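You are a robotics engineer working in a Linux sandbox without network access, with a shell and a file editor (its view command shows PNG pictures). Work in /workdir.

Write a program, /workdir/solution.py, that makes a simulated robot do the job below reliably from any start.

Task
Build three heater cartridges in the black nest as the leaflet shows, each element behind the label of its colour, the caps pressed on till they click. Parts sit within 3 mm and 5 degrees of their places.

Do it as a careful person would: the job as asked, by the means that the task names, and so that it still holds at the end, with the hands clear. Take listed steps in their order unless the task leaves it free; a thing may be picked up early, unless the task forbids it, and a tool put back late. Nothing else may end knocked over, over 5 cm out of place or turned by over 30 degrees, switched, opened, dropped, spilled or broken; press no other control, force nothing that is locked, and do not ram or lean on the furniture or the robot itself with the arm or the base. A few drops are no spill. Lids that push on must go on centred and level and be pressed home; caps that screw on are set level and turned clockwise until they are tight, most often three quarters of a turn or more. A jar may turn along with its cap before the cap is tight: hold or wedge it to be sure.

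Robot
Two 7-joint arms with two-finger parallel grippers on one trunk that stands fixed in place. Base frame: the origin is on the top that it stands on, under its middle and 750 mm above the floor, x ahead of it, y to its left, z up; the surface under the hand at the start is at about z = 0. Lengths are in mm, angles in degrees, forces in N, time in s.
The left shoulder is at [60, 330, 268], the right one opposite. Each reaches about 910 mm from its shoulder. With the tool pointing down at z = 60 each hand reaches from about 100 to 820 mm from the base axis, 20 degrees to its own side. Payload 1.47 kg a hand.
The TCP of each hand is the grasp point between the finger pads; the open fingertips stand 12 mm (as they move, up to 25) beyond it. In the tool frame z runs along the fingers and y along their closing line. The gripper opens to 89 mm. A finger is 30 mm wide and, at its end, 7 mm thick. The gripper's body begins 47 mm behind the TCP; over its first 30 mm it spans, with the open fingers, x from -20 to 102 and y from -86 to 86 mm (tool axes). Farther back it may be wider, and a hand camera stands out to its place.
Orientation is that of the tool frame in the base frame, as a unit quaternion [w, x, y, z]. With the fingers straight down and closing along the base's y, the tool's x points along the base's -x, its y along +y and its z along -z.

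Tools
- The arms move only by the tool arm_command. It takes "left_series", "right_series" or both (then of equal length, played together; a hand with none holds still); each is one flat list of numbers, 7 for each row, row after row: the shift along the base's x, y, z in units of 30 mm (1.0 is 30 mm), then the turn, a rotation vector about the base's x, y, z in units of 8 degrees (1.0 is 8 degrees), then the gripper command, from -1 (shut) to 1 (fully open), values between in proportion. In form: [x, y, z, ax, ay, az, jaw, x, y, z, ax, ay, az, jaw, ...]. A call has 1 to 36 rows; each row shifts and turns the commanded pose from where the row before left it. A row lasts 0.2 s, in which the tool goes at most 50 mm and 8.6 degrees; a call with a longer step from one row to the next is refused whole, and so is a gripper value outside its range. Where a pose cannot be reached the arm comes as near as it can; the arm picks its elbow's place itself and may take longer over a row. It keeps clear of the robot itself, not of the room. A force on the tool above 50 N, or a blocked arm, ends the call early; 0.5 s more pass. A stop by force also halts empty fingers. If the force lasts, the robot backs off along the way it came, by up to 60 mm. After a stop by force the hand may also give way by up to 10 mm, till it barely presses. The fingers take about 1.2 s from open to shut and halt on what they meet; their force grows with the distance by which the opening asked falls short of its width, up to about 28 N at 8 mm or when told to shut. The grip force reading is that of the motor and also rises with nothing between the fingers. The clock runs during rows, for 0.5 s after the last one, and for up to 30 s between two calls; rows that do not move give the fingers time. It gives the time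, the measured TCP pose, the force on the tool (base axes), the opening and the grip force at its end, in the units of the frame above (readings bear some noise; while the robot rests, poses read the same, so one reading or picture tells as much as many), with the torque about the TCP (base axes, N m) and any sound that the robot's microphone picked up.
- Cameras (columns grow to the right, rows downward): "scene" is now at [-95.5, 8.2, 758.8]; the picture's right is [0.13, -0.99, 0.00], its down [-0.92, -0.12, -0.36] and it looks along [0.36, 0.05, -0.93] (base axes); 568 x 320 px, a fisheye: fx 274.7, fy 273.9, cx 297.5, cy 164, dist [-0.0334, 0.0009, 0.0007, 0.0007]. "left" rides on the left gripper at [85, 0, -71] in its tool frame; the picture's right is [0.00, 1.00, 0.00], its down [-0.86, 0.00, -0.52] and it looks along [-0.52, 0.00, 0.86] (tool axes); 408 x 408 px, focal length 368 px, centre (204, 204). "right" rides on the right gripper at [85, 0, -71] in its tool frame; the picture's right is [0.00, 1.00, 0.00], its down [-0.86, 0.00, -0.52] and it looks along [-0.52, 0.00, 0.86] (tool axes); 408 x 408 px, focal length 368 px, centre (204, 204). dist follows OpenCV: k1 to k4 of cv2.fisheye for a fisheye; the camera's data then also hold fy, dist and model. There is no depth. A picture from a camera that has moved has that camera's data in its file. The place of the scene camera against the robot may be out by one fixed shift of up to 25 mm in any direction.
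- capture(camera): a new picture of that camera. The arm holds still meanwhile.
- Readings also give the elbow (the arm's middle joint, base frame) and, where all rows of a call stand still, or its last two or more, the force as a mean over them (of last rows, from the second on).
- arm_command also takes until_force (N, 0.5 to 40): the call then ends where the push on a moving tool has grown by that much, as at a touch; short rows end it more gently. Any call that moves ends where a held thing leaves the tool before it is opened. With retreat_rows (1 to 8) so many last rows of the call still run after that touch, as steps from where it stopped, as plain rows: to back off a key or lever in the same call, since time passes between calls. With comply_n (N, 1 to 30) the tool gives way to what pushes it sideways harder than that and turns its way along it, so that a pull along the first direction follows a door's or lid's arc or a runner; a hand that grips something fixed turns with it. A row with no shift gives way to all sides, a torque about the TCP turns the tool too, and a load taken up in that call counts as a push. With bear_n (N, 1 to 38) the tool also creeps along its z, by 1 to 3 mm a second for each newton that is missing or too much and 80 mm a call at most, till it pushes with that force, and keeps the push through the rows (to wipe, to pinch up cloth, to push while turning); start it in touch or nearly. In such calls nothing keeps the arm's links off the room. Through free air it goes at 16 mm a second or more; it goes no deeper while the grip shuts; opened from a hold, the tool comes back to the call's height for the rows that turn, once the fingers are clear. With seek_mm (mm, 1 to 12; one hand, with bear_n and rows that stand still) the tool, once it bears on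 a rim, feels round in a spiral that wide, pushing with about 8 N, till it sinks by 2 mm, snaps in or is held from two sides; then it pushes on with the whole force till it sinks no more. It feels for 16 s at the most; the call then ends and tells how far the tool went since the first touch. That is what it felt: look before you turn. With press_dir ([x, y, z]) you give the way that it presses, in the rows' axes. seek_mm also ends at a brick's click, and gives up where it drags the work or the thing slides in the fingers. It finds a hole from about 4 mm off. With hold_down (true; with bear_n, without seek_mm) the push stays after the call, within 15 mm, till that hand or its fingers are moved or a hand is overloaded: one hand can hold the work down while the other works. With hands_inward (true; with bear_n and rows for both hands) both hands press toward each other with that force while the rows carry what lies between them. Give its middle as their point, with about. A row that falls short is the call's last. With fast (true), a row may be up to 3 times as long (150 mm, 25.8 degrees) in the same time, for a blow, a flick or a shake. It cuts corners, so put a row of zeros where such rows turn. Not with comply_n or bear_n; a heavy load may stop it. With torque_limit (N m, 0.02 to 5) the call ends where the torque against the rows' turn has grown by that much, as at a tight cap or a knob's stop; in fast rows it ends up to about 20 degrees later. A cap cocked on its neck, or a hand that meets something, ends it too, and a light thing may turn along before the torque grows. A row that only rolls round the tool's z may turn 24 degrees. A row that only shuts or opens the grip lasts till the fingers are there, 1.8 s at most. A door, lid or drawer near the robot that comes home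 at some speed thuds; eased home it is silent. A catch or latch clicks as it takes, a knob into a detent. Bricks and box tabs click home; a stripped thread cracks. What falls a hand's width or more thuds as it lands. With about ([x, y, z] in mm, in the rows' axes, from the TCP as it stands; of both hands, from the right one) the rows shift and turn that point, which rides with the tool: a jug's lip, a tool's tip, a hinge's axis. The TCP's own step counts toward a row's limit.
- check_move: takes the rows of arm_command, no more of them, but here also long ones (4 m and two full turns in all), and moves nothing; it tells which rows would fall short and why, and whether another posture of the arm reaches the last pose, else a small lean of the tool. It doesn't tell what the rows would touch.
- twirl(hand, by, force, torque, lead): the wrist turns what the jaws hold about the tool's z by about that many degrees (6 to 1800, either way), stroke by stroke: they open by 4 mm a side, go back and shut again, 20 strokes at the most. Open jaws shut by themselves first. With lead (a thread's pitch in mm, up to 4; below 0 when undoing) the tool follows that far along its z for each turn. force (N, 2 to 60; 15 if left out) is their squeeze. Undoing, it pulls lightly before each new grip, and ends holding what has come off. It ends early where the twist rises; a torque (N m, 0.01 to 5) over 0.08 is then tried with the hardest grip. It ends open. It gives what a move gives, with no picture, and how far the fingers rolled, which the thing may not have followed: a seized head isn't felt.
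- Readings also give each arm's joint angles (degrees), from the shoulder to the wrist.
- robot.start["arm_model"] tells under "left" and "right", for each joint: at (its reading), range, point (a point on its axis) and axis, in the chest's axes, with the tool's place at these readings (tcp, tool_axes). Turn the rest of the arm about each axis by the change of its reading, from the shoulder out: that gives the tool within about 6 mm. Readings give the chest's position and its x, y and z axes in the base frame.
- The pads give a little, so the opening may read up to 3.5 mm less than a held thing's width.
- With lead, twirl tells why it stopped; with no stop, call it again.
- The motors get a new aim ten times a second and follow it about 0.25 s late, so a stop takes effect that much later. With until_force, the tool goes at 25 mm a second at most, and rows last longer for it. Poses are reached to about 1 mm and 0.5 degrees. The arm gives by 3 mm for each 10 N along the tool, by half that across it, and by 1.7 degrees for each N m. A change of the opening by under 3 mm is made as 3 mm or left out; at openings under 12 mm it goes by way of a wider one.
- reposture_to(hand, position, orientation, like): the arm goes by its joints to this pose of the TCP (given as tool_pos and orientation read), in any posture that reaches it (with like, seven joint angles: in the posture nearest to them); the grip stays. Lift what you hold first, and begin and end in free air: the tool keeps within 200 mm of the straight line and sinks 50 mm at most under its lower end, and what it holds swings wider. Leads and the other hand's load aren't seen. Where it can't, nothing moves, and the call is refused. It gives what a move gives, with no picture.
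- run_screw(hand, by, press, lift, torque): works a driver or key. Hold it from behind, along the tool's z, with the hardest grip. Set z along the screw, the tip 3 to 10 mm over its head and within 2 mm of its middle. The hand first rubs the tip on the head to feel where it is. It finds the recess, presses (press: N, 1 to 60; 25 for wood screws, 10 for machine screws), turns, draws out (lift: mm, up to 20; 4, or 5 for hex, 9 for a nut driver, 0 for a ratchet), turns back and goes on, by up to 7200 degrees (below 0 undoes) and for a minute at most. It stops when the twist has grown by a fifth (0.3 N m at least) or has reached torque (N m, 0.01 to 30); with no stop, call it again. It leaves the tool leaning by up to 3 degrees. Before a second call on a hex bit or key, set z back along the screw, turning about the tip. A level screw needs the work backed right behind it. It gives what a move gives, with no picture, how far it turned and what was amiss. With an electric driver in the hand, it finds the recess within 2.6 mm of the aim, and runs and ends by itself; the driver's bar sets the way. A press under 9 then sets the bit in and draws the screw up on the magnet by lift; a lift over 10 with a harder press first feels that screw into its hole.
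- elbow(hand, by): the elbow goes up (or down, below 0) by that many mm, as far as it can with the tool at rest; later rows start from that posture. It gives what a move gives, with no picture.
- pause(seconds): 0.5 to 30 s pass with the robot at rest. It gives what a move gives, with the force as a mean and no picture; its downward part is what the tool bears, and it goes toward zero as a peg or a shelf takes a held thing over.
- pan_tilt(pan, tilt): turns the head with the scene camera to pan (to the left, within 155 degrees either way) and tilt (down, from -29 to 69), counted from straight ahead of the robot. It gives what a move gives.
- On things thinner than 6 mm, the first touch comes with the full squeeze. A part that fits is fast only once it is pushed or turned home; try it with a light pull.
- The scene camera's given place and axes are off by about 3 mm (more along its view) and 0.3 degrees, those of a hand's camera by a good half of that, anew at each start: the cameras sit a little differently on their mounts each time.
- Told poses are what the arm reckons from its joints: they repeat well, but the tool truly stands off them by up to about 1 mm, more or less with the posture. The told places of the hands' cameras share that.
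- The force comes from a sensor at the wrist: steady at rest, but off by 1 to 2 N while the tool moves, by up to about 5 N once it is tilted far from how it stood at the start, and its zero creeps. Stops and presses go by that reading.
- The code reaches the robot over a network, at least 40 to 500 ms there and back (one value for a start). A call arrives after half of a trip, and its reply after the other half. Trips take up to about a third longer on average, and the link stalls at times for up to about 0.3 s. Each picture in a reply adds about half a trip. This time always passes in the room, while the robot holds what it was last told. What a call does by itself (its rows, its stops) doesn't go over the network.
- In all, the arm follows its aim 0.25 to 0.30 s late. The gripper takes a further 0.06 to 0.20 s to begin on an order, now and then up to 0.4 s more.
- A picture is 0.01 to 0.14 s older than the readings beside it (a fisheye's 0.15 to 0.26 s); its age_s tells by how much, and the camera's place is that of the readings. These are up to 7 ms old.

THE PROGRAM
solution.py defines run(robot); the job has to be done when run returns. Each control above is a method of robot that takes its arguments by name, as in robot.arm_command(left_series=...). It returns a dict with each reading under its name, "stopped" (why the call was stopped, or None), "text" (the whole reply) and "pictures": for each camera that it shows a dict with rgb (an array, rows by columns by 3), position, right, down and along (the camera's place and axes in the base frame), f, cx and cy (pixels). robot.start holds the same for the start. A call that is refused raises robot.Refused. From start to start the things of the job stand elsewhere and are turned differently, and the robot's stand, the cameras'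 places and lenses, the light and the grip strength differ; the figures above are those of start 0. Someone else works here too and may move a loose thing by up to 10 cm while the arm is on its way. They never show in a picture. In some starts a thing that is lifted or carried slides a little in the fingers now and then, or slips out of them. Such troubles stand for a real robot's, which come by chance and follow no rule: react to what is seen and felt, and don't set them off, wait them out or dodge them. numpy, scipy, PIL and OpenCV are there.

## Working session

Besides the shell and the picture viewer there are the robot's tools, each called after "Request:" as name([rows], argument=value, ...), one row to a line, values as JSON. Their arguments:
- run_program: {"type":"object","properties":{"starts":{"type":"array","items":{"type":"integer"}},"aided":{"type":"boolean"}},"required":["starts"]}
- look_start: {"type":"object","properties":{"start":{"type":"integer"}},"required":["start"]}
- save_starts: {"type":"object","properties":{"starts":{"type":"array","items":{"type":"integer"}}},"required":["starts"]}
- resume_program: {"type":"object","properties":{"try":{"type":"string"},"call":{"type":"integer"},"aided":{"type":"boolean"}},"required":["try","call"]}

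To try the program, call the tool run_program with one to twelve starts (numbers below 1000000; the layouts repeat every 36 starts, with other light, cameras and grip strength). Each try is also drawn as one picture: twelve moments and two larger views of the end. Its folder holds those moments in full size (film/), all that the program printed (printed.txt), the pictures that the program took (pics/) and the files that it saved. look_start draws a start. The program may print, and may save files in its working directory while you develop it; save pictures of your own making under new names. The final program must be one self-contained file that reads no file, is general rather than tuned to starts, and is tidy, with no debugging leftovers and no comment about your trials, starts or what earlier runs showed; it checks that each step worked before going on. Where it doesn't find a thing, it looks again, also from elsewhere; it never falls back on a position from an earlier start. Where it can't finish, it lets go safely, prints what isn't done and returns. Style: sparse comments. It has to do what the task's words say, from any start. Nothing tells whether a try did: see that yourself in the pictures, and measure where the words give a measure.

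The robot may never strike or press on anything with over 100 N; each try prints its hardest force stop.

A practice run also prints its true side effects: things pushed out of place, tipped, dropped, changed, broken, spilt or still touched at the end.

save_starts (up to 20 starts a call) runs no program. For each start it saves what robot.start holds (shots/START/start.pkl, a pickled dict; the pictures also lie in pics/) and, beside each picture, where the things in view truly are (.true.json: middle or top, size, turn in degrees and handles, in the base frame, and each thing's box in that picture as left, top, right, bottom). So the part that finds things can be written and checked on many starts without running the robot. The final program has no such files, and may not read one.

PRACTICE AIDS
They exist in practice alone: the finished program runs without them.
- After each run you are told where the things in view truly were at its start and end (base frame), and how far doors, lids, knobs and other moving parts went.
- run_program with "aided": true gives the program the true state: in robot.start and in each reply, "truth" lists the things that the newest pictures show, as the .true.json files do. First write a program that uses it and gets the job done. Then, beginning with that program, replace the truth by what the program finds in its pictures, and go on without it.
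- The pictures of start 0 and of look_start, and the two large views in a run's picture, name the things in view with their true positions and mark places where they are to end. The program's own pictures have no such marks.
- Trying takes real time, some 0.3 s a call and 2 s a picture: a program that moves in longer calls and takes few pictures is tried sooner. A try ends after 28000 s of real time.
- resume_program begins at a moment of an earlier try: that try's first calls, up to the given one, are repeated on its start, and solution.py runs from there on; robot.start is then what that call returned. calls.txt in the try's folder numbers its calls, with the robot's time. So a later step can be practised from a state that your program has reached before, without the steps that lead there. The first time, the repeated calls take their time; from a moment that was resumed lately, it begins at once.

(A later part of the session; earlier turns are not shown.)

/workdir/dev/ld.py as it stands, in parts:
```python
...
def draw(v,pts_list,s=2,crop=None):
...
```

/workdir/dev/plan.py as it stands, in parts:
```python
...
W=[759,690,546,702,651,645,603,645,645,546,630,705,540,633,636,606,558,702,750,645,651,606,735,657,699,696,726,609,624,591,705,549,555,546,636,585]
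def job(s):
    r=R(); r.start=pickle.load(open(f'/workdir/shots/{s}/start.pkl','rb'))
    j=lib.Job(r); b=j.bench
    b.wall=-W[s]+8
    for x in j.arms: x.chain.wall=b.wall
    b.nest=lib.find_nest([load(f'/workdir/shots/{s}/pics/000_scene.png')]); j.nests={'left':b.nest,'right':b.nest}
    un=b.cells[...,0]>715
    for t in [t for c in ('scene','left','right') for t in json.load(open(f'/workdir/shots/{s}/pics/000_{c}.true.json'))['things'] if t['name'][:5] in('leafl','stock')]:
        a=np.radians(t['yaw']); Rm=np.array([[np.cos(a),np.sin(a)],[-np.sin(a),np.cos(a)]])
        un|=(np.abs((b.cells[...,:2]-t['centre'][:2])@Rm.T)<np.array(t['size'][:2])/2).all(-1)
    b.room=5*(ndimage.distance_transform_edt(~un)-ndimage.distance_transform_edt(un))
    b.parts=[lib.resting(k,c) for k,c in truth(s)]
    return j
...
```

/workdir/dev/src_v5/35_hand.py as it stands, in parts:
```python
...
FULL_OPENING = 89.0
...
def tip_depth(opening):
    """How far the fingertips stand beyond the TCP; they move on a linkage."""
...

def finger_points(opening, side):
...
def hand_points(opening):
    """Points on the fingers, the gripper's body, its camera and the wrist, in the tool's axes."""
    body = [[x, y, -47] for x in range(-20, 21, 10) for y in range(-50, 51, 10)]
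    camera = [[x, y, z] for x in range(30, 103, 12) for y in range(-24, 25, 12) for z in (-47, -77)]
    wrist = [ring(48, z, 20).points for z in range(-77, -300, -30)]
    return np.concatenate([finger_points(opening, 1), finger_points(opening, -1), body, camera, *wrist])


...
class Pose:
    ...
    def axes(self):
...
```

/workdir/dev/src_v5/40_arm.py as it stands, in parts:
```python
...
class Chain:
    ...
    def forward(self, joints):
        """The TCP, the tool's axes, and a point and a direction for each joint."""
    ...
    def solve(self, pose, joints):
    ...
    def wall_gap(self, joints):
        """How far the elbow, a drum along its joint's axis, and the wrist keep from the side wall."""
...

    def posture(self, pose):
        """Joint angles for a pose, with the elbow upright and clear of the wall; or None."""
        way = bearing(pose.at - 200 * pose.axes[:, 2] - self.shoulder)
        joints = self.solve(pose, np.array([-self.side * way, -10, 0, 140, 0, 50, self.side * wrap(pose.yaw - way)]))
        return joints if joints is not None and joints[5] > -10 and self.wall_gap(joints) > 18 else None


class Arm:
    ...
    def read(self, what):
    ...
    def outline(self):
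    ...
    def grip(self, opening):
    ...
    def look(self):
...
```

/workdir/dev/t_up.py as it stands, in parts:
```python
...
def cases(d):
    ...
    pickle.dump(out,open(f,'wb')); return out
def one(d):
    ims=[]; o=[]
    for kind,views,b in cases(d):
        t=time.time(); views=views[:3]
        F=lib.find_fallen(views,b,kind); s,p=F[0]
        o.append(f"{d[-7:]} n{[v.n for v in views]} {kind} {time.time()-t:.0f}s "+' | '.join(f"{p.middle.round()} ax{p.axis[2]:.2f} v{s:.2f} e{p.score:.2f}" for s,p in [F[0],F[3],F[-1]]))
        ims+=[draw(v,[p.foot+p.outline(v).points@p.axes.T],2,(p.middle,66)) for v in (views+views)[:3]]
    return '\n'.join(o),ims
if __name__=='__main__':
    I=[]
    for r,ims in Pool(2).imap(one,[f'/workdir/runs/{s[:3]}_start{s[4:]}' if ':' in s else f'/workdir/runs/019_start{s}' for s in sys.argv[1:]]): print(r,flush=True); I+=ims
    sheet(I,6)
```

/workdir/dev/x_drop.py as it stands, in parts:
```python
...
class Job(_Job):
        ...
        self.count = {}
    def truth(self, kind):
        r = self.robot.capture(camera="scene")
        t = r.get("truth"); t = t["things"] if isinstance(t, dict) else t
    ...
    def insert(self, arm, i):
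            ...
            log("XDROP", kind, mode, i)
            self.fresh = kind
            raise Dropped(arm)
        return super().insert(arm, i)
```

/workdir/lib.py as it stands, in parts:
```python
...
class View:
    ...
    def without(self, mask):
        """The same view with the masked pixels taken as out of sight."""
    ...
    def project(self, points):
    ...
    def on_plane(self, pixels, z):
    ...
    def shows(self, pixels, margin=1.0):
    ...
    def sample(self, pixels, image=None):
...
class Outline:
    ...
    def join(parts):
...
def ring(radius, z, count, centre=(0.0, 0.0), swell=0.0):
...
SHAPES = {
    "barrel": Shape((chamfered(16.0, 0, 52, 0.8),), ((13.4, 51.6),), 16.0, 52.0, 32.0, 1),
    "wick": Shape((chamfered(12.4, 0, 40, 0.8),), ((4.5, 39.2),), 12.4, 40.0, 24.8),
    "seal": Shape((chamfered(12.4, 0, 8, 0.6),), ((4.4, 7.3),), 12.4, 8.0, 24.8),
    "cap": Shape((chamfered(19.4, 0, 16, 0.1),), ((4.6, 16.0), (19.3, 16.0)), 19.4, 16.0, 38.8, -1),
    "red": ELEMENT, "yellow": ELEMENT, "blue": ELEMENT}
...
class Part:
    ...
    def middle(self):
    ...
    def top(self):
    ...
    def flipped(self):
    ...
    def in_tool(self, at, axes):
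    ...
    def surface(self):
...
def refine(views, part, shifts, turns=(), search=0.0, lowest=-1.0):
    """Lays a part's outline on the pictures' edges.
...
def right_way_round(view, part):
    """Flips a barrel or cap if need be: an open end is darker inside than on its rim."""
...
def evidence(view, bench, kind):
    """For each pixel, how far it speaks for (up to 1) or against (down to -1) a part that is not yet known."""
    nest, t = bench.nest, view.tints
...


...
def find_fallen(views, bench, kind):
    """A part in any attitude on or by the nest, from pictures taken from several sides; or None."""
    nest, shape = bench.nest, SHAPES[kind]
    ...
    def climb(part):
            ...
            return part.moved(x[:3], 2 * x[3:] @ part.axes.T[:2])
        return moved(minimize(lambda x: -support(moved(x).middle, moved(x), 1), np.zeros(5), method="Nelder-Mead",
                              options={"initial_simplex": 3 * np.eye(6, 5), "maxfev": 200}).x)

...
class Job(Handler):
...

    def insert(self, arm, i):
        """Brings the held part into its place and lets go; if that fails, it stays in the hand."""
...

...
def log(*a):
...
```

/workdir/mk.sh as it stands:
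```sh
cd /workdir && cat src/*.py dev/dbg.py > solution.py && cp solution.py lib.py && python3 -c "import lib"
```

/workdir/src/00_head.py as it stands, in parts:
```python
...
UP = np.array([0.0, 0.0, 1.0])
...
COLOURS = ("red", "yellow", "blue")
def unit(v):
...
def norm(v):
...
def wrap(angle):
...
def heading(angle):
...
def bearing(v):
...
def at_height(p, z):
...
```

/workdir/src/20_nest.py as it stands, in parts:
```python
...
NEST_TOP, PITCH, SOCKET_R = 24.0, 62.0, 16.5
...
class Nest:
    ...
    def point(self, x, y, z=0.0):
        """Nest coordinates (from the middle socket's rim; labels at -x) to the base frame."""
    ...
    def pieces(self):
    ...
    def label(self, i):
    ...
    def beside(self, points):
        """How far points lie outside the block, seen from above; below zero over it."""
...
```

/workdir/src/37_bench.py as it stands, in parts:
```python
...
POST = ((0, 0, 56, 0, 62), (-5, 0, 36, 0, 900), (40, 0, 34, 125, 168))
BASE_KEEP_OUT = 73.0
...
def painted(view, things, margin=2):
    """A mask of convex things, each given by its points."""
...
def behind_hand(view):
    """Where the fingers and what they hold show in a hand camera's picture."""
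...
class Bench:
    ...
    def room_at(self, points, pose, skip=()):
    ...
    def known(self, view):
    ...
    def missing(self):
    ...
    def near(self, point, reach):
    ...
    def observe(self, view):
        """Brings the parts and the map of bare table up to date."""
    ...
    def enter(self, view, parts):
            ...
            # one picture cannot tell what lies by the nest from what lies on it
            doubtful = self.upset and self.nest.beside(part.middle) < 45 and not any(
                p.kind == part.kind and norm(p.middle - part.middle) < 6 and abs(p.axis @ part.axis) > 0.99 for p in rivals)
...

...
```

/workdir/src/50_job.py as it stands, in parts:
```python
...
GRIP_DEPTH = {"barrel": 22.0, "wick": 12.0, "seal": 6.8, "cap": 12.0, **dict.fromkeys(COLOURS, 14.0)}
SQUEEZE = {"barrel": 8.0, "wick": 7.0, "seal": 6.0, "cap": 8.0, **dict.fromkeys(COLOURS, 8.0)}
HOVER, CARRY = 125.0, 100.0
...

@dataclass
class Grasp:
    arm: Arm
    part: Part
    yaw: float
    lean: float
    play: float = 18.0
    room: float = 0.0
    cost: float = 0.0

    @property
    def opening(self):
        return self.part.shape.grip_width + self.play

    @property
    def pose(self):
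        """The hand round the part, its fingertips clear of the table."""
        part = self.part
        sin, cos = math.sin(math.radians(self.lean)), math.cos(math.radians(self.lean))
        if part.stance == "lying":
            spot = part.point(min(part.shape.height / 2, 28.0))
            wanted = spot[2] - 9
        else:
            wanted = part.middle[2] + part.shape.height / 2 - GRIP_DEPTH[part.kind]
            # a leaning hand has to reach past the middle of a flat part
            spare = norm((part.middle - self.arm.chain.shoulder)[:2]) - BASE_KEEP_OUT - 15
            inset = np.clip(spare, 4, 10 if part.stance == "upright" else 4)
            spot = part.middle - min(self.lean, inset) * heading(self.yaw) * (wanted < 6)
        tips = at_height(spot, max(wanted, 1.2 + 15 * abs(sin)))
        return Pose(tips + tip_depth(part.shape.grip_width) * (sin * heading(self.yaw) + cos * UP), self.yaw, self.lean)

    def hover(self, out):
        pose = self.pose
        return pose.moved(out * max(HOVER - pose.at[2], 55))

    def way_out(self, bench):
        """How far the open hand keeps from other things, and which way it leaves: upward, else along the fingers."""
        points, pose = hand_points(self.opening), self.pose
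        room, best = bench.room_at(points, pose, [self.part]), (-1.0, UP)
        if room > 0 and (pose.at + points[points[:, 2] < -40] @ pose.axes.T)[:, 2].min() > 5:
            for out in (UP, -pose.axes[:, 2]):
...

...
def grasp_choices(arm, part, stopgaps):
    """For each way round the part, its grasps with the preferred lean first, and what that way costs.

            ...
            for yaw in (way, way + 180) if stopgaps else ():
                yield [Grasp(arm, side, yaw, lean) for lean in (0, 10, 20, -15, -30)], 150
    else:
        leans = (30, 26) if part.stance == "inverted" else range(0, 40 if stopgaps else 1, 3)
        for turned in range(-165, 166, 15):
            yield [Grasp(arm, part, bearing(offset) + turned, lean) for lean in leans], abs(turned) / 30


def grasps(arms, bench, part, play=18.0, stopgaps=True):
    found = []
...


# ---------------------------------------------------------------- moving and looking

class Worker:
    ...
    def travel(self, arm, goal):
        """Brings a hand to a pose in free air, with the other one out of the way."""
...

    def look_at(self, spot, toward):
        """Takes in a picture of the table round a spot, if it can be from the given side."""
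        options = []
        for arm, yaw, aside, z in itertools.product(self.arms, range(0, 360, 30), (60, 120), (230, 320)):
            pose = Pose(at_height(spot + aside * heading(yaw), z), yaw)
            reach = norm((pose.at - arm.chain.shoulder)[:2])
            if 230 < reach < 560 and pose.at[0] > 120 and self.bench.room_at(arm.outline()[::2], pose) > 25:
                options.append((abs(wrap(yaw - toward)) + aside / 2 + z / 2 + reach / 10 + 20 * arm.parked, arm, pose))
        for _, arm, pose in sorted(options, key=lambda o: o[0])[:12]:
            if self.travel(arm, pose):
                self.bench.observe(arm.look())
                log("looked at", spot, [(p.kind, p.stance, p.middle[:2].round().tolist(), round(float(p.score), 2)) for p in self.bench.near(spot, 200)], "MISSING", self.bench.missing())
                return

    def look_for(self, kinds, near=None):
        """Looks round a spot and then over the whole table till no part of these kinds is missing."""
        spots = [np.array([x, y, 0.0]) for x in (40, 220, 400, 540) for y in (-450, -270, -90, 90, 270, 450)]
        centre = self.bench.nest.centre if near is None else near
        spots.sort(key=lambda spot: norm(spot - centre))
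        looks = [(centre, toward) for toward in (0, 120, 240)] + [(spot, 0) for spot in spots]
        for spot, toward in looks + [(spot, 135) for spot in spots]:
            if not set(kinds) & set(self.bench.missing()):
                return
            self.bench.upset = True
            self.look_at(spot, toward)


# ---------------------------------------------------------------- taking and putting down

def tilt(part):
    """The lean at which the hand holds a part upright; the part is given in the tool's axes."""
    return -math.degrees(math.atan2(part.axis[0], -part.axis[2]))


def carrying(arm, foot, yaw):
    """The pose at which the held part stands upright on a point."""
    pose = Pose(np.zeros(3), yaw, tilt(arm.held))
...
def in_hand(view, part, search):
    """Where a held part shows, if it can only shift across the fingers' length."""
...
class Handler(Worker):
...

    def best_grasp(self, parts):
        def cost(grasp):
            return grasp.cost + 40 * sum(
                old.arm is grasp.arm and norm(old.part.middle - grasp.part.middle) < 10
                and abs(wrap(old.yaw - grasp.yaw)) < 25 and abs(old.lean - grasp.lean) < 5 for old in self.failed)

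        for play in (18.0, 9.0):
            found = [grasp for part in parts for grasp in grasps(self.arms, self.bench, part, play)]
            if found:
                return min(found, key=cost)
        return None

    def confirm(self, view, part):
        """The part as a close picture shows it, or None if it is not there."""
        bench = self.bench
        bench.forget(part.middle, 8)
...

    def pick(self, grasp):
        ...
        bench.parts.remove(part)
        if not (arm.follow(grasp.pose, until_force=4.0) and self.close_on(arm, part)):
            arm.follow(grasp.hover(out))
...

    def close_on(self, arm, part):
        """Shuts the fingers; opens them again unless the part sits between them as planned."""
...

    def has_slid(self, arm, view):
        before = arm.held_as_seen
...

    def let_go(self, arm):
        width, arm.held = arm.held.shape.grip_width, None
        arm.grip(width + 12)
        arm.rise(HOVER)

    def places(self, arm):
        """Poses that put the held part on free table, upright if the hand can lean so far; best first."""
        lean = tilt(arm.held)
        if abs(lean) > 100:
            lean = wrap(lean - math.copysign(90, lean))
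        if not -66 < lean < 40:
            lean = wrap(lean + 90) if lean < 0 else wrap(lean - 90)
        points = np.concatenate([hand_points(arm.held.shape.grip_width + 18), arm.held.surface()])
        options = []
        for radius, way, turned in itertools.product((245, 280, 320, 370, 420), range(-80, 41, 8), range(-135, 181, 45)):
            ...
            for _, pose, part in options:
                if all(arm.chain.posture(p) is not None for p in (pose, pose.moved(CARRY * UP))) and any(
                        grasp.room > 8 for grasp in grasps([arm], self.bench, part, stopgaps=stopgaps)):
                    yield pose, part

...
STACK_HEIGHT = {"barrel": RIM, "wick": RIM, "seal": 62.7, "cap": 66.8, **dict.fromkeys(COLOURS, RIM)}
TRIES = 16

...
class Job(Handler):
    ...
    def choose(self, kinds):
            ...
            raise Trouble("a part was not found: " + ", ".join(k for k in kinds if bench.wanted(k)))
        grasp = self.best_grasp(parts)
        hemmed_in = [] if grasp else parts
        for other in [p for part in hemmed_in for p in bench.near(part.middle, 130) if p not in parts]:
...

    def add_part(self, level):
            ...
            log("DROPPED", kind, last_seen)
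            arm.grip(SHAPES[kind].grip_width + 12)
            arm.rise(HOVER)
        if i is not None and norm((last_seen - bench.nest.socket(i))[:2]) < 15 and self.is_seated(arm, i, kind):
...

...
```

View /workdir/v/a.png

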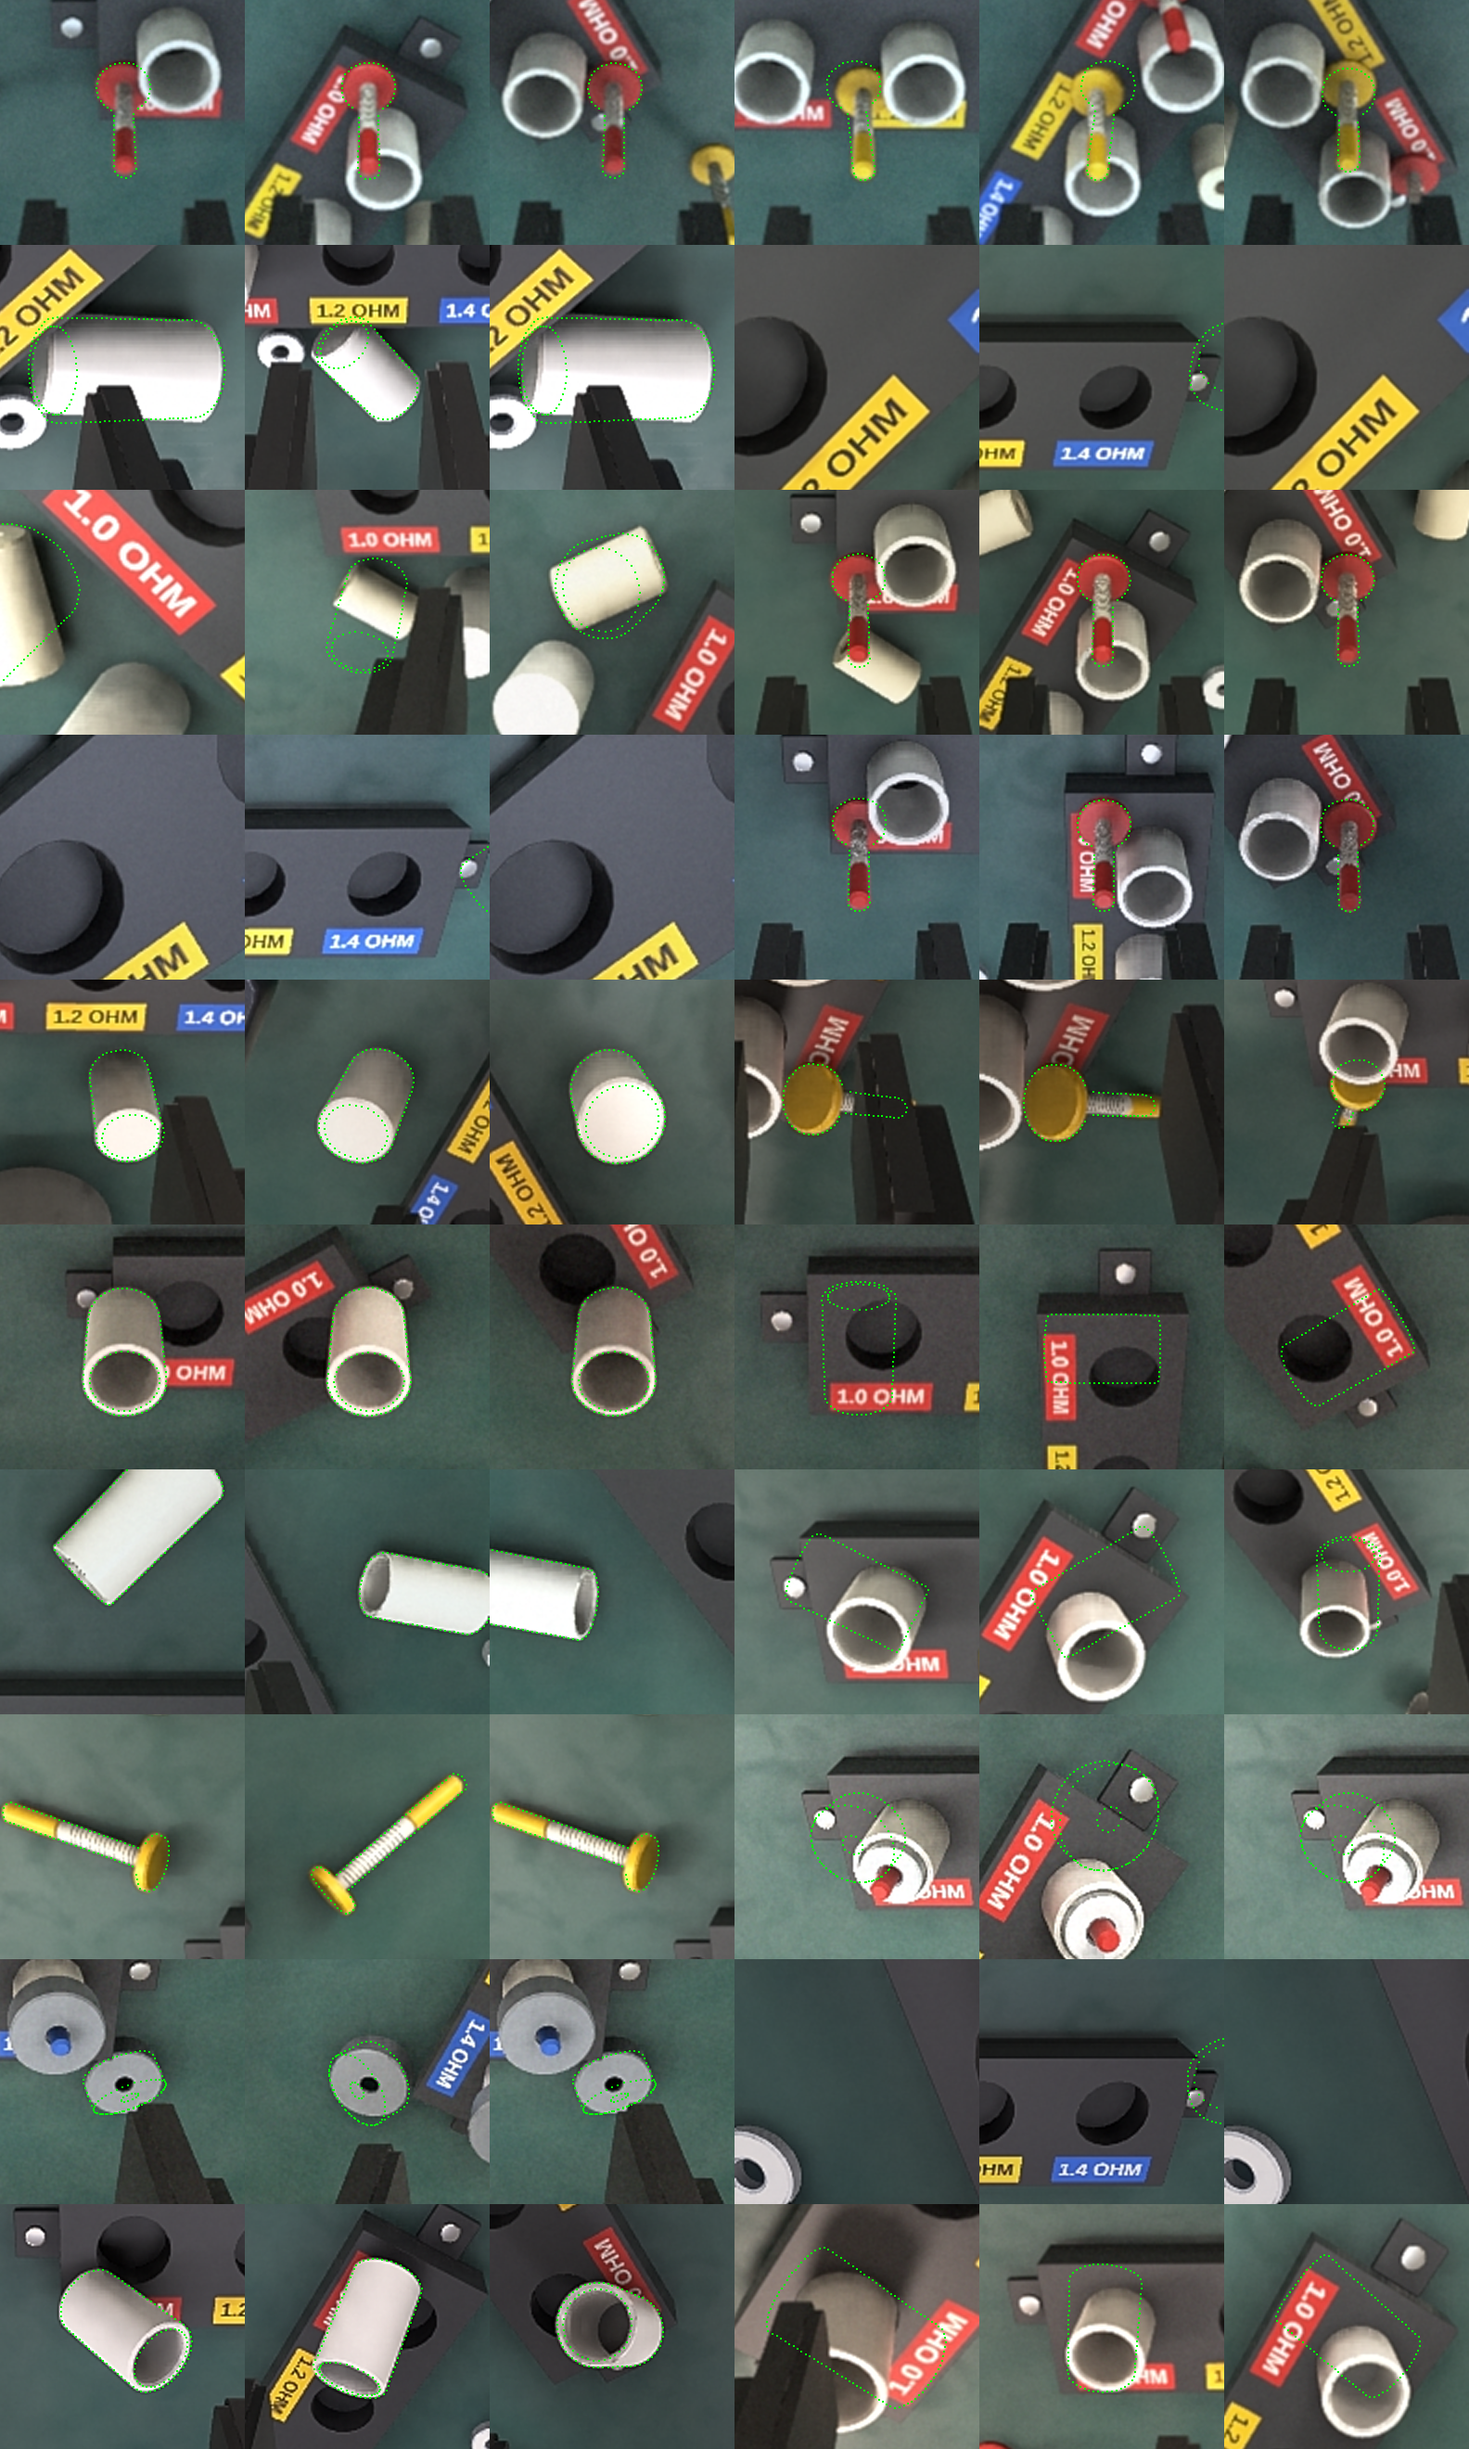

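```bash
cd /workdir; cat > src/38_fallen.py <<'E'
# ---------------------------------------------------------------- parts that have fallen on or against the nest

VOXEL = 2.0


def evidence(view, bench, kind):
    """For each pixel, how far it speaks for (up to 1) or against (down to -1) a part that is not yet known."""
    nest, t = bench.nest, view.tints
    hidden, block = bench.hidden(view) | bench.known(view), painted(view, nest.pieces())
    coloured = t["red"] | t["yellow"] | t["blue"]
    dark = block & ~coloured & (t["light"] < 1.6 * np.percentile(t["light"][block], 35))
    shown = ndimage.binary_fill_holes(~t["table"] & ~dark & ~hidden)
    votes = np.where(shown, 0.6 if kind in COLOURS else 1.0 * ~coloured, np.where(dark, -0.5, -1.0))
    votes[hidden | painted(view, [nest.label(i) for i in range(3)])] = 0
    if kind in COLOURS:
        votes[t[kind] & ~painted(view, [nest.label(nest.colours.index(kind))])] = 1
    return ndimage.gaussian_filter(votes, 1.0)


class Volume:
    """What pictures from several sides say about a kind of part in the space round the nest."""

    def __init__(self, views, bench, kind):
        self.kind, self.corner = kind, at_height(bench.nest.centre - (130, 190, 0), -VOXEL)
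        self.voxels = self.corner + VOXEL * np.moveaxis(np.indices((125, 190, 60)), 0, -1)
        votes = count = 0
        for view in views:
            pixels = view.project(self.voxels)
            behind = (self.voxels[..., 2] < NEST_TOP) & (bench.nest.beside(view.on_plane(pixels, NEST_TOP)) < 0)
            shown = view.shows(pixels) & ~behind
            votes, count = votes + shown * view.sample(pixels, evidence(view, bench, kind)), count + shown
        self.votes = np.where(self.voxels[..., 2] < 0, -1, votes / np.maximum(count, 3))
        self.density = ndimage.gaussian_filter(np.maximum(self.votes, 0) ** 2, 2.5) * (bench.nest.beside(self.voxels) < 55)
        shape = SHAPES[kind]
        self.inner = np.concatenate([ring(solid[1][0] - 1.5, z - shape.height / 2, 6).points for solid in shape.solids
                                     for z in np.linspace(solid[0][1] + 1.5, solid[-1][1] - 1.5, 2 + int(solid[-1][1] / 15))])

    def support(self, part, shifts=0.0):
        points = (part.middle + shifts)[..., None, :] + self.inner @ part.axes.T
        return ndimage.map_coordinates(self.votes, ((points - self.corner) / VOXEL).T, order=1, cval=-1).mean(0)

    def guesses(self):
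        """For the thickest spot that is left, the best supported part at each slope of its axis."""
        apart = np.linalg.norm(self.voxels - self.voxels.reshape(-1, 3)[self.density.argmax()], axis=-1)
        middles = self.voxels[::2, ::2, ::2][apart[::2, ::2, ::2] < SHAPES[self.kind].height / 2 + 10]
        self.density[apart < 40] = 0
        for slope in np.radians(np.arange(-90 if self.kind in COLOURS else 0, 91, 15)):
            parts = [Part(self.kind, np.zeros(3), math.cos(slope) * heading(yaw) + math.sin(slope) * UP)
                     for yaw in np.linspace(0, 360, 1 + int(24 * math.cos(slope)), endpoint=False)]
            parts = [p.moved(middles[self.support(p, middles - p.middle).argmax()] - p.middle) for p in parts]
            yield max(parts, key=self.support)

    def climb(self, part):
        def moved(x):
            return part.moved(x[:3], 2 * x[3:] @ part.axes.T[:2])

        return moved(minimize(lambda x: -self.support(moved(x)), np.zeros(5), method="Nelder-Mead",
                              options={"initial_simplex": 3 * np.eye(6, 5), "maxfev": 150}).x)


def settled(part):
    """Sets a part that nearly stands straight, or nearly touches the table or the nest's top, just so."""
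    if part.stance != "lying":
        axis = np.sign(part.axis[2]) * UP
        part = replace(part, foot=part.middle - axis * part.shape.height / 2, axis=axis)
    lowest = part.surface()[:, 2].min()
    return part.moved(UP * next((z - lowest for z in (0.0, NEST_TOP) if abs(z - lowest) < 3), 0.0))


def find_fallen(views, bench, kind):
    """A part in any attitude on or by the nest, from pictures taken from several sides; or None."""
    views = [view.without(behind_hand(view)) for view in views if view.shows(view.project(bench.nest.centre))]
    if len(views) < 3:
        return None
    volume, found = Volume(views, bench, kind), []
    for guess in [*volume.guesses(), *volume.guesses()]:
        for part in (guess, volume.climb(guess)) if volume.support(guess) > 0.15 else ():
            for _ in range(2):
                part = refine(views, part, 3 * np.eye(3), 8 * part.axes.T[:2])
            if volume.support(part) > 0.25 and part.score > 0.5:
                found.append(part)
    log("fallen", kind, len(views), sorted([(round(float(volume.support(p)), 2), round(p.score, 2), p.middle.round().tolist(), round(float(p.axis[2]), 2)) for p in found], key=lambda f: -f[0] * f[1] ** 2)[:1])
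    if not found:
        return None
    part = settled(max(found, key=lambda p: volume.support(p) * p.score ** 2))
    if part.axis[2] < 0 and kind not in COLOURS:
        part = part.flipped()
    seeing = [view for view in views if view.shows(view.project(part.middle))] or views
    return right_way_round(max(seeing, key=lambda view: abs(unit(view.place - part.middle) @ part.axis)), part)


E
python3 - <<'E'
p='src/37_bench.py'; s=open(p).read()
s=s.replace("doubtful = self.upset and self.nest.beside(part.middle) < 45 and not any(","doubtful = self.upset and self.nest.beside(part.middle) < 45 and part.score < 0.68 and not any(")
open(p,'w').write(s)

p='src/35_hand.py'; s=open(p).read()
s=s.replace("wrist = [ring(48, z, 20).points for z in range(-77, -300, -30)]","wrist = [ring(48, z, 20).points for z in range(-77, -300, -20)]")
open(p,'w').write(s)

p='src/40_arm.py'; s=open(p).read()
s=s.replace('''    def posture(self, pose):
        """Joint angles for a pose, with the elbow upright and clear of the wall; or None."""
        way = bearing(pose.at - 200 * pose.axes[:, 2] - self.shoulder)
        joints = self.solve(pose, np.array([-self.side * way, -10, 0, 140, 0, 50, self.side * wrap(pose.yaw - way)]))
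        return joints if joints is not None and joints[5] > -10 and self.wall_gap(joints) > 18 else None
''','''    def post_gap(self, joints):
        points = self.forward(joints)[2]
        return np.linalg.norm(np.linspace(points[3], points[5], 12)[:, :2] - POST[1][:2], axis=1).min()

    def posture(self, pose):
        """Joint angles for a pose, with the elbow upright and the arm clear of the wall and the post; or None."""
        way = bearing(pose.at - 200 * pose.axes[:, 2] - self.shoulder)
        joints = self.solve(pose, np.array([-self.side * way, -10, 0, 140, 0, 50, self.side * wrap(pose.yaw - way)]))
        fine = joints is not None and joints[5] > -10 and self.wall_gap(joints) > 18 and self.post_gap(joints) > 68
        return joints if fine else None

    def is_easy(self, pose):
        """Whether the arm reaches a pose without folding up or crowding the post."""
        joints = self.posture(pose)
        return joints is not None and joints[3] < 168 and self.post_gap(joints) > 125
''')
open(p,'w').write(s)

p='src/50_job.py'; s=open(p).read()
a=s.index('@dataclass\nclass Grasp'); b=s.index('    def hover(self')
s=s[:a]+'''@dataclass
class Grasp:
    arm: Arm
    part: Part
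    yaw: float
    lean: float
    play: float = 18.0
    shift: float = 0.0   # off the part's middle, across the fingers' closing line
    room: float = 0.0
    cost: float = 0.0

    @property
    def endwise(self):
        return abs(self.part.axis @ heading(self.yaw + 90)) > 0.7

    @property
    def alongside(self):
        return self.part.stance == "lying" and not self.endwise

    @property
    def width(self):
        return self.part.shape.height if self.endwise else self.part.shape.grip_width

    @property
    def opening(self):
        return self.width + self.play

    @property
    def catches(self):
        """Whether the fingers still meet enough of the part, and not an element's foot."""
        reach = 9 + self.alongside * self.part.shape.height / 2
        return (-9 if self.part.kind in COLOURS else -reach) <= self.shift <= reach

    @property
    def pose(self):
        """The hand round the part, its fingertips clear of what the part rests on."""
        part = self.part
        sin, cos = math.sin(math.radians(self.lean)), math.cos(math.radians(self.lean))
        floor = NEST_TOP + 0.8 if min(part.foot[2], part.top[2]) > NEST_TOP - 1 else 0.0
        if self.alongside:
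            spot = part.point(min(part.shape.height / 2, 28.0) + self.shift)
            wanted = spot[2] - 9
        elif self.endwise:
            spot, wanted = part.middle + self.shift * heading(self.yaw), part.middle[2] - 12
        else:
            wanted = part.middle[2] + part.shape.height / 2 - GRIP_DEPTH[part.kind]
            # a leaning hand has to reach past the middle of a flat part
            spare = norm((part.middle - self.arm.chain.shoulder)[:2]) - BASE_KEEP_OUT - 15
            inset = min(self.lean, np.clip(spare, 4, 10 if part.stance == "upright" else 4)) * (wanted < floor + 6)
            spot = part.middle + (self.shift - inset) * heading(self.yaw)
        tips = at_height(spot, max(wanted, floor + 1.2 + 15 * abs(sin)))
        return Pose(tips + tip_depth(self.width) * (sin * heading(self.yaw) + cos * UP), self.yaw, self.lean)

'''+s[b:]
s=s.replace('''        points, pose = hand_points(self.opening), self.pose
        room, best''','''        pose = self.pose
        points = np.concatenate([hand_points(self.opening)] + [finger_points(self.width, side)[::3] for side in (1, -1)])
        room, best''')
s=s.replace('''                yield [Grasp(arm, side, yaw, lean) for lean in (0, 10, 20, -15, -30)], 150
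''','''                yield [Grasp(arm, side, yaw, lean) for lean in (0, 10, 20, -15, -30)], 150
        if stopgaps and part.shape.height > 2 * part.shape.radius and abs(part.axis[2]) < 0.25:
            for turned in (90, -90):
                yield [Grasp(arm, part, bearing(part.axis) + turned, lean) for lean in (0, 10, -10)], 200
''')
a=s.index('def grasps(arms'); b=s.index('# ---------------------------------------------------------------- moving')
s=s[:a]+'''def grasps(arms, bench, part, play=18.0, shift=0.0, stopgaps=True):
    found = []
    for arm in arms:
        if arm.chain.side * part.middle[1] < (-200 if part.middle[0] > 180 else -100):
            continue
        offset = (part.middle - arm.chain.shoulder)[:2]
        for choices, cost in grasp_choices(arm, part, stopgaps):
            for grasp in choices:
                grasp.play, grasp.shift = play, shift
                wrist = offset + 272 * math.sin(math.radians(grasp.lean)) * heading(grasp.yaw)[:2]
                if norm(wrist) < 210 or not grasp.catches:
                    continue
                grasp.room, out = grasp.way_out(bench)
                joints = arm.chain.posture(grasp.pose) if grasp.room > 1.5 else None
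                if joints is not None and arm.chain.posture(grasp.pose.moved(CARRY * out)) is not None:
                    grasp.cost = (cost + 300 / (min(grasp.room, 25) + 2) + norm(offset) / 25 + 5 * arm.parked
                                  + abs(joints[6] - arm.joints[6]) / 45 + 2 * abs(shift) - play
                                  + (grasp.lean + 20) * (part.stance == "upright" and grasp.lean > 0))
                    if grasp.lean < 0 and not arm.chain.is_easy(grasp.pose.moved(CARRY * out)):
                        grasp.cost += 150
                    found.append(grasp)
                    if grasp.room > 10:
                        break
    return found


'''+s[b:]
a=s.index('    def look_at('); b=s.index('# ---------------------------------------------------------------- taking')
s=s[:a]+'''    def look_at(self, spot, toward):
        """Takes in a picture of the table round a spot, if it can be from the given side."""
        options = []
        for arm, yaw, aside, z in itertools.product(self.arms, range(0, 360, 30), (60, 120), (230, 320)):
            pose = Pose(at_height(spot + aside * heading(yaw), z), yaw)
            reach = norm((pose.at - arm.chain.shoulder)[:2])
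            if 230 < reach < 560 and pose.at[0] > 120 and self.bench.room_at(arm.outline()[::2], pose) > 25:
                options.append((abs(wrap(yaw - toward)) + aside / 2 + z / 2 + reach / 10 + 20 * arm.parked, arm, pose))
        for _, arm, pose in sorted(options, key=lambda o: o[0])[:16]:
            if arm.chain.is_easy(pose) and self.travel(arm, pose):
                view = arm.look()
                self.bench.observe(view)
                log("looked at", spot, [(p.kind, p.stance, p.middle[:2].round().tolist(), round(float(p.score), 2)) for p in self.bench.near(spot, 200) if p.stance != "upright"], "MISSING", self.bench.missing())
                return [view]
        return []

    def look_for(self, kinds, near=None):
        """Looks round a spot, round the nest and then over the whole table till no part of these kinds is missing."""
        bench, views = self.bench, []
        centre = bench.nest.centre if near is None else near
        spots = [np.array([x, y, 0.0]) for x in (40, 220, 400, bench.back - 150) for y in (-450, -270, -90, 90, 270, 450)]
        spots.sort(key=lambda spot: norm(spot - centre))
        looks = [(centre, toward) for toward in (0, 120, 240)] + [(bench.nest.centre, toward) for toward in (300, 60, 180)]
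        for n, (spot, toward) in enumerate(looks + [(spot, toward) for toward in (0, 135) for spot in spots], 1):
            if not set(kinds) & set(bench.missing()):
                return
            bench.upset = True
            views += self.look_at(spot, toward)
            if n in (3, 6):
                for kind in sorted(bench.missing(), key=lambda k: k not in kinds):
                    part = find_fallen(views, bench, kind)
                    if part is not None:
                        bench.parts.append(part)


'''+s[b:]
a=s.index('    def best_grasp('); b=s.index('    def confirm(')
s=s[:a]+'''    def best_grasp(self, parts):
        def failures(grasp):
            return sum(old.arm is grasp.arm and norm(old.part.middle - grasp.part.middle) < 10
                       and abs(wrap(old.yaw - grasp.yaw)) < 25 and abs(old.lean - grasp.lean) < 9 for old in self.failed)

        found, best = [], None
        for play, shifts in ((18.0, (0,)), (9.0, (0, 7, -7, 13, -13, 20, -20, 28, -28))):
            for part, shift in itertools.product(parts, shifts):
                found += [grasp for grasp in grasps(self.arms, self.bench, part, play, shift) if failures(grasp) < 2]
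            best = min(found, key=lambda grasp: grasp.cost + 100 * failures(grasp), default=None)
            if best is not None and best.room > 4 and best.cost < 150:
                break
        return best

'''+s[b:]
s=s.replace("and self.close_on(arm, part)):","and self.close_on(grasp)):")
a=s.index('    def close_on('); b=s.index('    def has_slid(')
s=s[:a]+'''    def close_on(self, grasp):
        """Shuts the fingers; opens them again unless the part sits between them as planned."""
        arm = grasp.arm
        arm.grip(grasp.width - SQUEEZE[grasp.part.kind])
        if arm.grips and arm.opening < grasp.width + 2.5:
            view = arm.look()
            held = grasp.part.in_tool(view.tool_at, view.tool_axes)
            held.axis[1] *= grasp.endwise
            held.foot[1] -= held.middle[1]
            seen = in_hand(view, held, 5.0)
            log("held", held.foot, held.axis, "seen", seen.foot - held.foot, seen.score)
            if abs(seen.foot[0] - held.foot[0]) < 3 and seen.score > 0.3:
                arm.held, arm.held_as_seen = held, seen
                return True
        arm.grip(grasp.opening)
        return False

'''+s[b:]
s=s.replace('''        width, arm.held = arm.held.shape.grip_width, None
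        arm.grip(width + 12)
''','''        width, arm.held = max(arm.held.shape.grip_width, arm.opening), None
        arm.grip(width + 12)
''')
s=s.replace('''        lean = tilt(arm.held)
        if abs(lean) > 100:
            lean = wrap(lean - math.copysign(90, lean))
        if not -66 < lean < 40:
            lean = wrap(lean + 90) if lean < 0 else wrap(lean - 90)
        points = np.concatenate([hand_points(arm.held.shape.grip_width + 18), arm.held.surface()])
''','''        leans = [wrap(tilt(arm.held) + turned) for turned in (0, 90, -90, 180)]
        lean = arm.pose.lean if abs(arm.held.axis[1]) > 0.7 else next(lean for lean in leans if -66 < lean < 40)
        points = np.concatenate([hand_points(min(arm.opening + 20, FULL_OPENING)), arm.held.surface()])
''')
s=s.replace('''                if all(arm.chain.posture(p) is not None for p in (pose, pose.moved(CARRY * UP))) and any(
                        grasp.room > 8 for grasp in grasps([arm], self.bench, part, stopgaps=stopgaps)):''','''                if all(arm.chain.is_easy(p) for p in (pose, pose.moved(CARRY * UP))) and any(
                        grasp.room > 8 and (stopgaps or grasp.cost < 120)
                        for grasp in grasps([arm], self.bench, part, stopgaps=stopgaps)):''')
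s=s.replace("TRIES = 16","TRIES = 20")
s=s.replace('''        grasp = self.best_grasp(parts)
        hemmed_in''','''        grasp = self.best_grasp([part for part in parts if bench.nest.beside(part.middle) < 0]) or self.best_grasp(parts)
        hemmed_in''')
s=s.replace("            arm.grip(SHAPES[kind].grip_width + 12)\n","            arm.grip(grasp.width + 12)\n")
open(p,'w').write(s)
E
sh mk.sh; cd dev; python3 - <<'E'
s=open('t_up.py').read()
a=s.index('def one'); b=s.index("if __name__")
s=s[:a]+'''def one(d):
    ims=[]; o=[]
    j=job(int(d.split('start')[1])%36)
    for kind,views,b in cases(d):
        t=time.time()
        p=lib.find_fallen(views,b,kind)
        if p is None: continue
        t1=time.time()
        b.room,b.wall,b.back=j.bench.room,j.bench.wall,715; b.parts.append(p); j.bench=b; G=j.best_grasp([p])
        o.append(f"{d[-7:]} n{[v.n for v in views]} {kind} {t1-t:.0f}s {p.middle.round()} ax{p.axis[2]:.2f} e{p.score:.2f} "+(f"{G.arm.name} yaw {G.yaw:.0f} lean {G.lean} sh {G.shift} play {G.play} room {G.room:.1f} cost {G.cost:.0f}" if G else "NO GRASP")+f" {time.time()-t1:.0f}s")
        ims+=[draw(v,[p.foot+p.outline(v).points@p.axes.T],2,(p.middle,66)) for v in (views+views)[:3]]
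    return '\\n'.join(o),ims
'''+s[b:]
open('t_up.py','w').write(s)
s=open('plan.py').read()
s=s.replace("b.wall=-W[s]+8","b.wall=-W[s]+8; b.back=715")
open('plan.py','w').write(s)
E
python3 t_up.py 34 35 1 6 11 28 16 33 27 30 7 3
```

```text
multiprocessing.pool.RemoteTraceback: 
"""
Traceback (most recent call last):
  File "/workdir/dev/t_up.py", line 33, in one
    p=lib.find_fallen(views,b,kind)
  File "/workdir/lib.py", line 905, in find_fallen
    seeing = [view for view in views if view.shows(view.project(part.middle))] or views
                                        ~~~~~~~~~~^^^^^^^^^^^^^^^^^^^^^^^^^^^
  File "/workdir/lib.py", line 120, in shows
    return inside if self.covered is None else inside & (self.sample(pixels, self.covered) < 0.01)
                                                         ~~~~~~~~~~~^^^^^^^^^^^^^^^^^^^^^^
  File "/workdir/lib.py", line 126, in sample
    return ndimage.map_coordinates(image, at, order=1, mode="nearest", output=np.float32)
           ~~~~~~~~~~~~~~~~~~~~~~~^^^^^^^^^^^^^^^^^^^^^^^^^^^^^^^^^^^^^^^^^^^^^^^^^^^^^^^
RuntimeError: input and output rank must be > 0
"""

The above exception was the direct cause of the following exception:

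Traceback (most recent call last):
  File "/workdir/dev/t_up.py", line 42, in <module>
    for r,ims in Pool(2).imap(one,[f'/workdir/runs/{s[:3]}_start{s[4:]}' if ':' in s else f'/workdir/runs/019_start{s}' for s in sys.argv[1:]]): print(r,flush=True); I+=ims
                 ~~~~~~~~~~~~^^^^^^^^^^^^^^^^^^^^^^^^^^^^^^^^^^^^^^^^^^^^^^^^^^^^^^^^^^^^^^^^^^^^^^^^^^^^^^^^^^^^^^^^^^^^^^^^^^^^^^^^^^^^^^^^^^
RuntimeError: input and output rank must be > 0
```

```bash
cd /workdir; sed -i 's/if view.shows(view.project(part.middle))\] or views/if view.shows(view.project([part.middle]))[0]] or views/' src/38_fallen.py; sh mk.sh; cd dev; python3 t_up.py 34 35 1 6 11 28 16 33 27 30 7 3
```

```text
start34 n[43, 44, 45, 46] red 13s [277. 104.  57.] ax1.00 e0.75 left yaw -46 lean 0 sh 0 play 18.0 room 17.5 cost 13 0s
start34 n[92, 93, 94, 95] yellow 12s [280.  44.  57.] ax1.00 e0.74 left yaw -52 lean 0 sh 0 play 18.0 room 17.5 cost 15 0s

_start1 n[52, 53, 54, 55] red 12s [278.  55.  57.] ax1.00 e0.78 left yaw -52 lean 0 sh 0 play 18.0 room 17.5 cost 15 0s
_start6 n[64, 65, 66, 67] red 11s [275. 150.  57.] ax1.00 e0.68 left yaw -40 lean 0 sh 0 play 18.0 room 17.5 cost 12 0s
start11 n[28, 29, 30] barrel 4s [117. -46.  26.] ax-1.00 e0.67 right yaw 4 lean 30 sh 0 play 18.0 room 20.4 cost 13 0s
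start11 n[53, 54, 55, 56] yellow 12s [142.  49.  20.] ax-0.53 e0.76 left yaw 160 lean 10 sh 20 play 9.0 room 6.9 cost 228 1s
start28 n[21, 22, 23, 24] barrel 5s [245. 110.  50.] ax1.00 e0.89 left yaw -50 lean 0 sh 0 play 18.0 room 30.0 cost 8 0s

start33 n[21, 22, 23, 24] barrel 3s [389.  95.  16.] ax0.00 e1.00 left yaw -42 lean 25 sh 0 play 18.0 room 6.7 cost 36 0s


_start7 n[25, 26, 27, 28] barrel 5s [275.  88.  54.] ax0.84 e0.85 left yaw -95 lean 33 sh 0 play 18.0 room 12.9 cost 18 0s
```

```bash
cd /workdir; sed -i 's/best.room > 4 and best.cost < 150/best.room > 4 and best.cost < 130/' src/50_job.py; sh mk.sh; cd dev; time python3 plan.py; cd ..; python3 - <<'E'
s=open('dev/x_drop.py').read()
a=s.index('    def truth('); b=s.index('    def insert(')
s=s[:a]+s[b:]
s=s.replace("            self.fresh = kind\n","")
open('dev/x_drop.py','w').write(s)
E
cat lib.py dev/x_drop.py > solution.py
```

```text
7 15 12 [('seal', [48.0, -230.0], 'right', 27, 5)]
10 14 11 [('wick', [67.0, -83.0], 'right', 0, 6)]
14 15 7 [('barrel', [585.0, 247.0], 'left', 15, 15)]
28 14 9 [('wick', [109.0, -253.0], 'right', 27, 6)]
32 13 15 [('wick', [348.0, 85.0], 'left', 0, 5), ('seal', [564.0, -198.0], 'right', 12, 15)]
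34 15 9 [('wick', [354.0, 36.0], 'left', 0, 5)]
real	2m39.592s
user	5m15.728s
sys	0m0.224s
```

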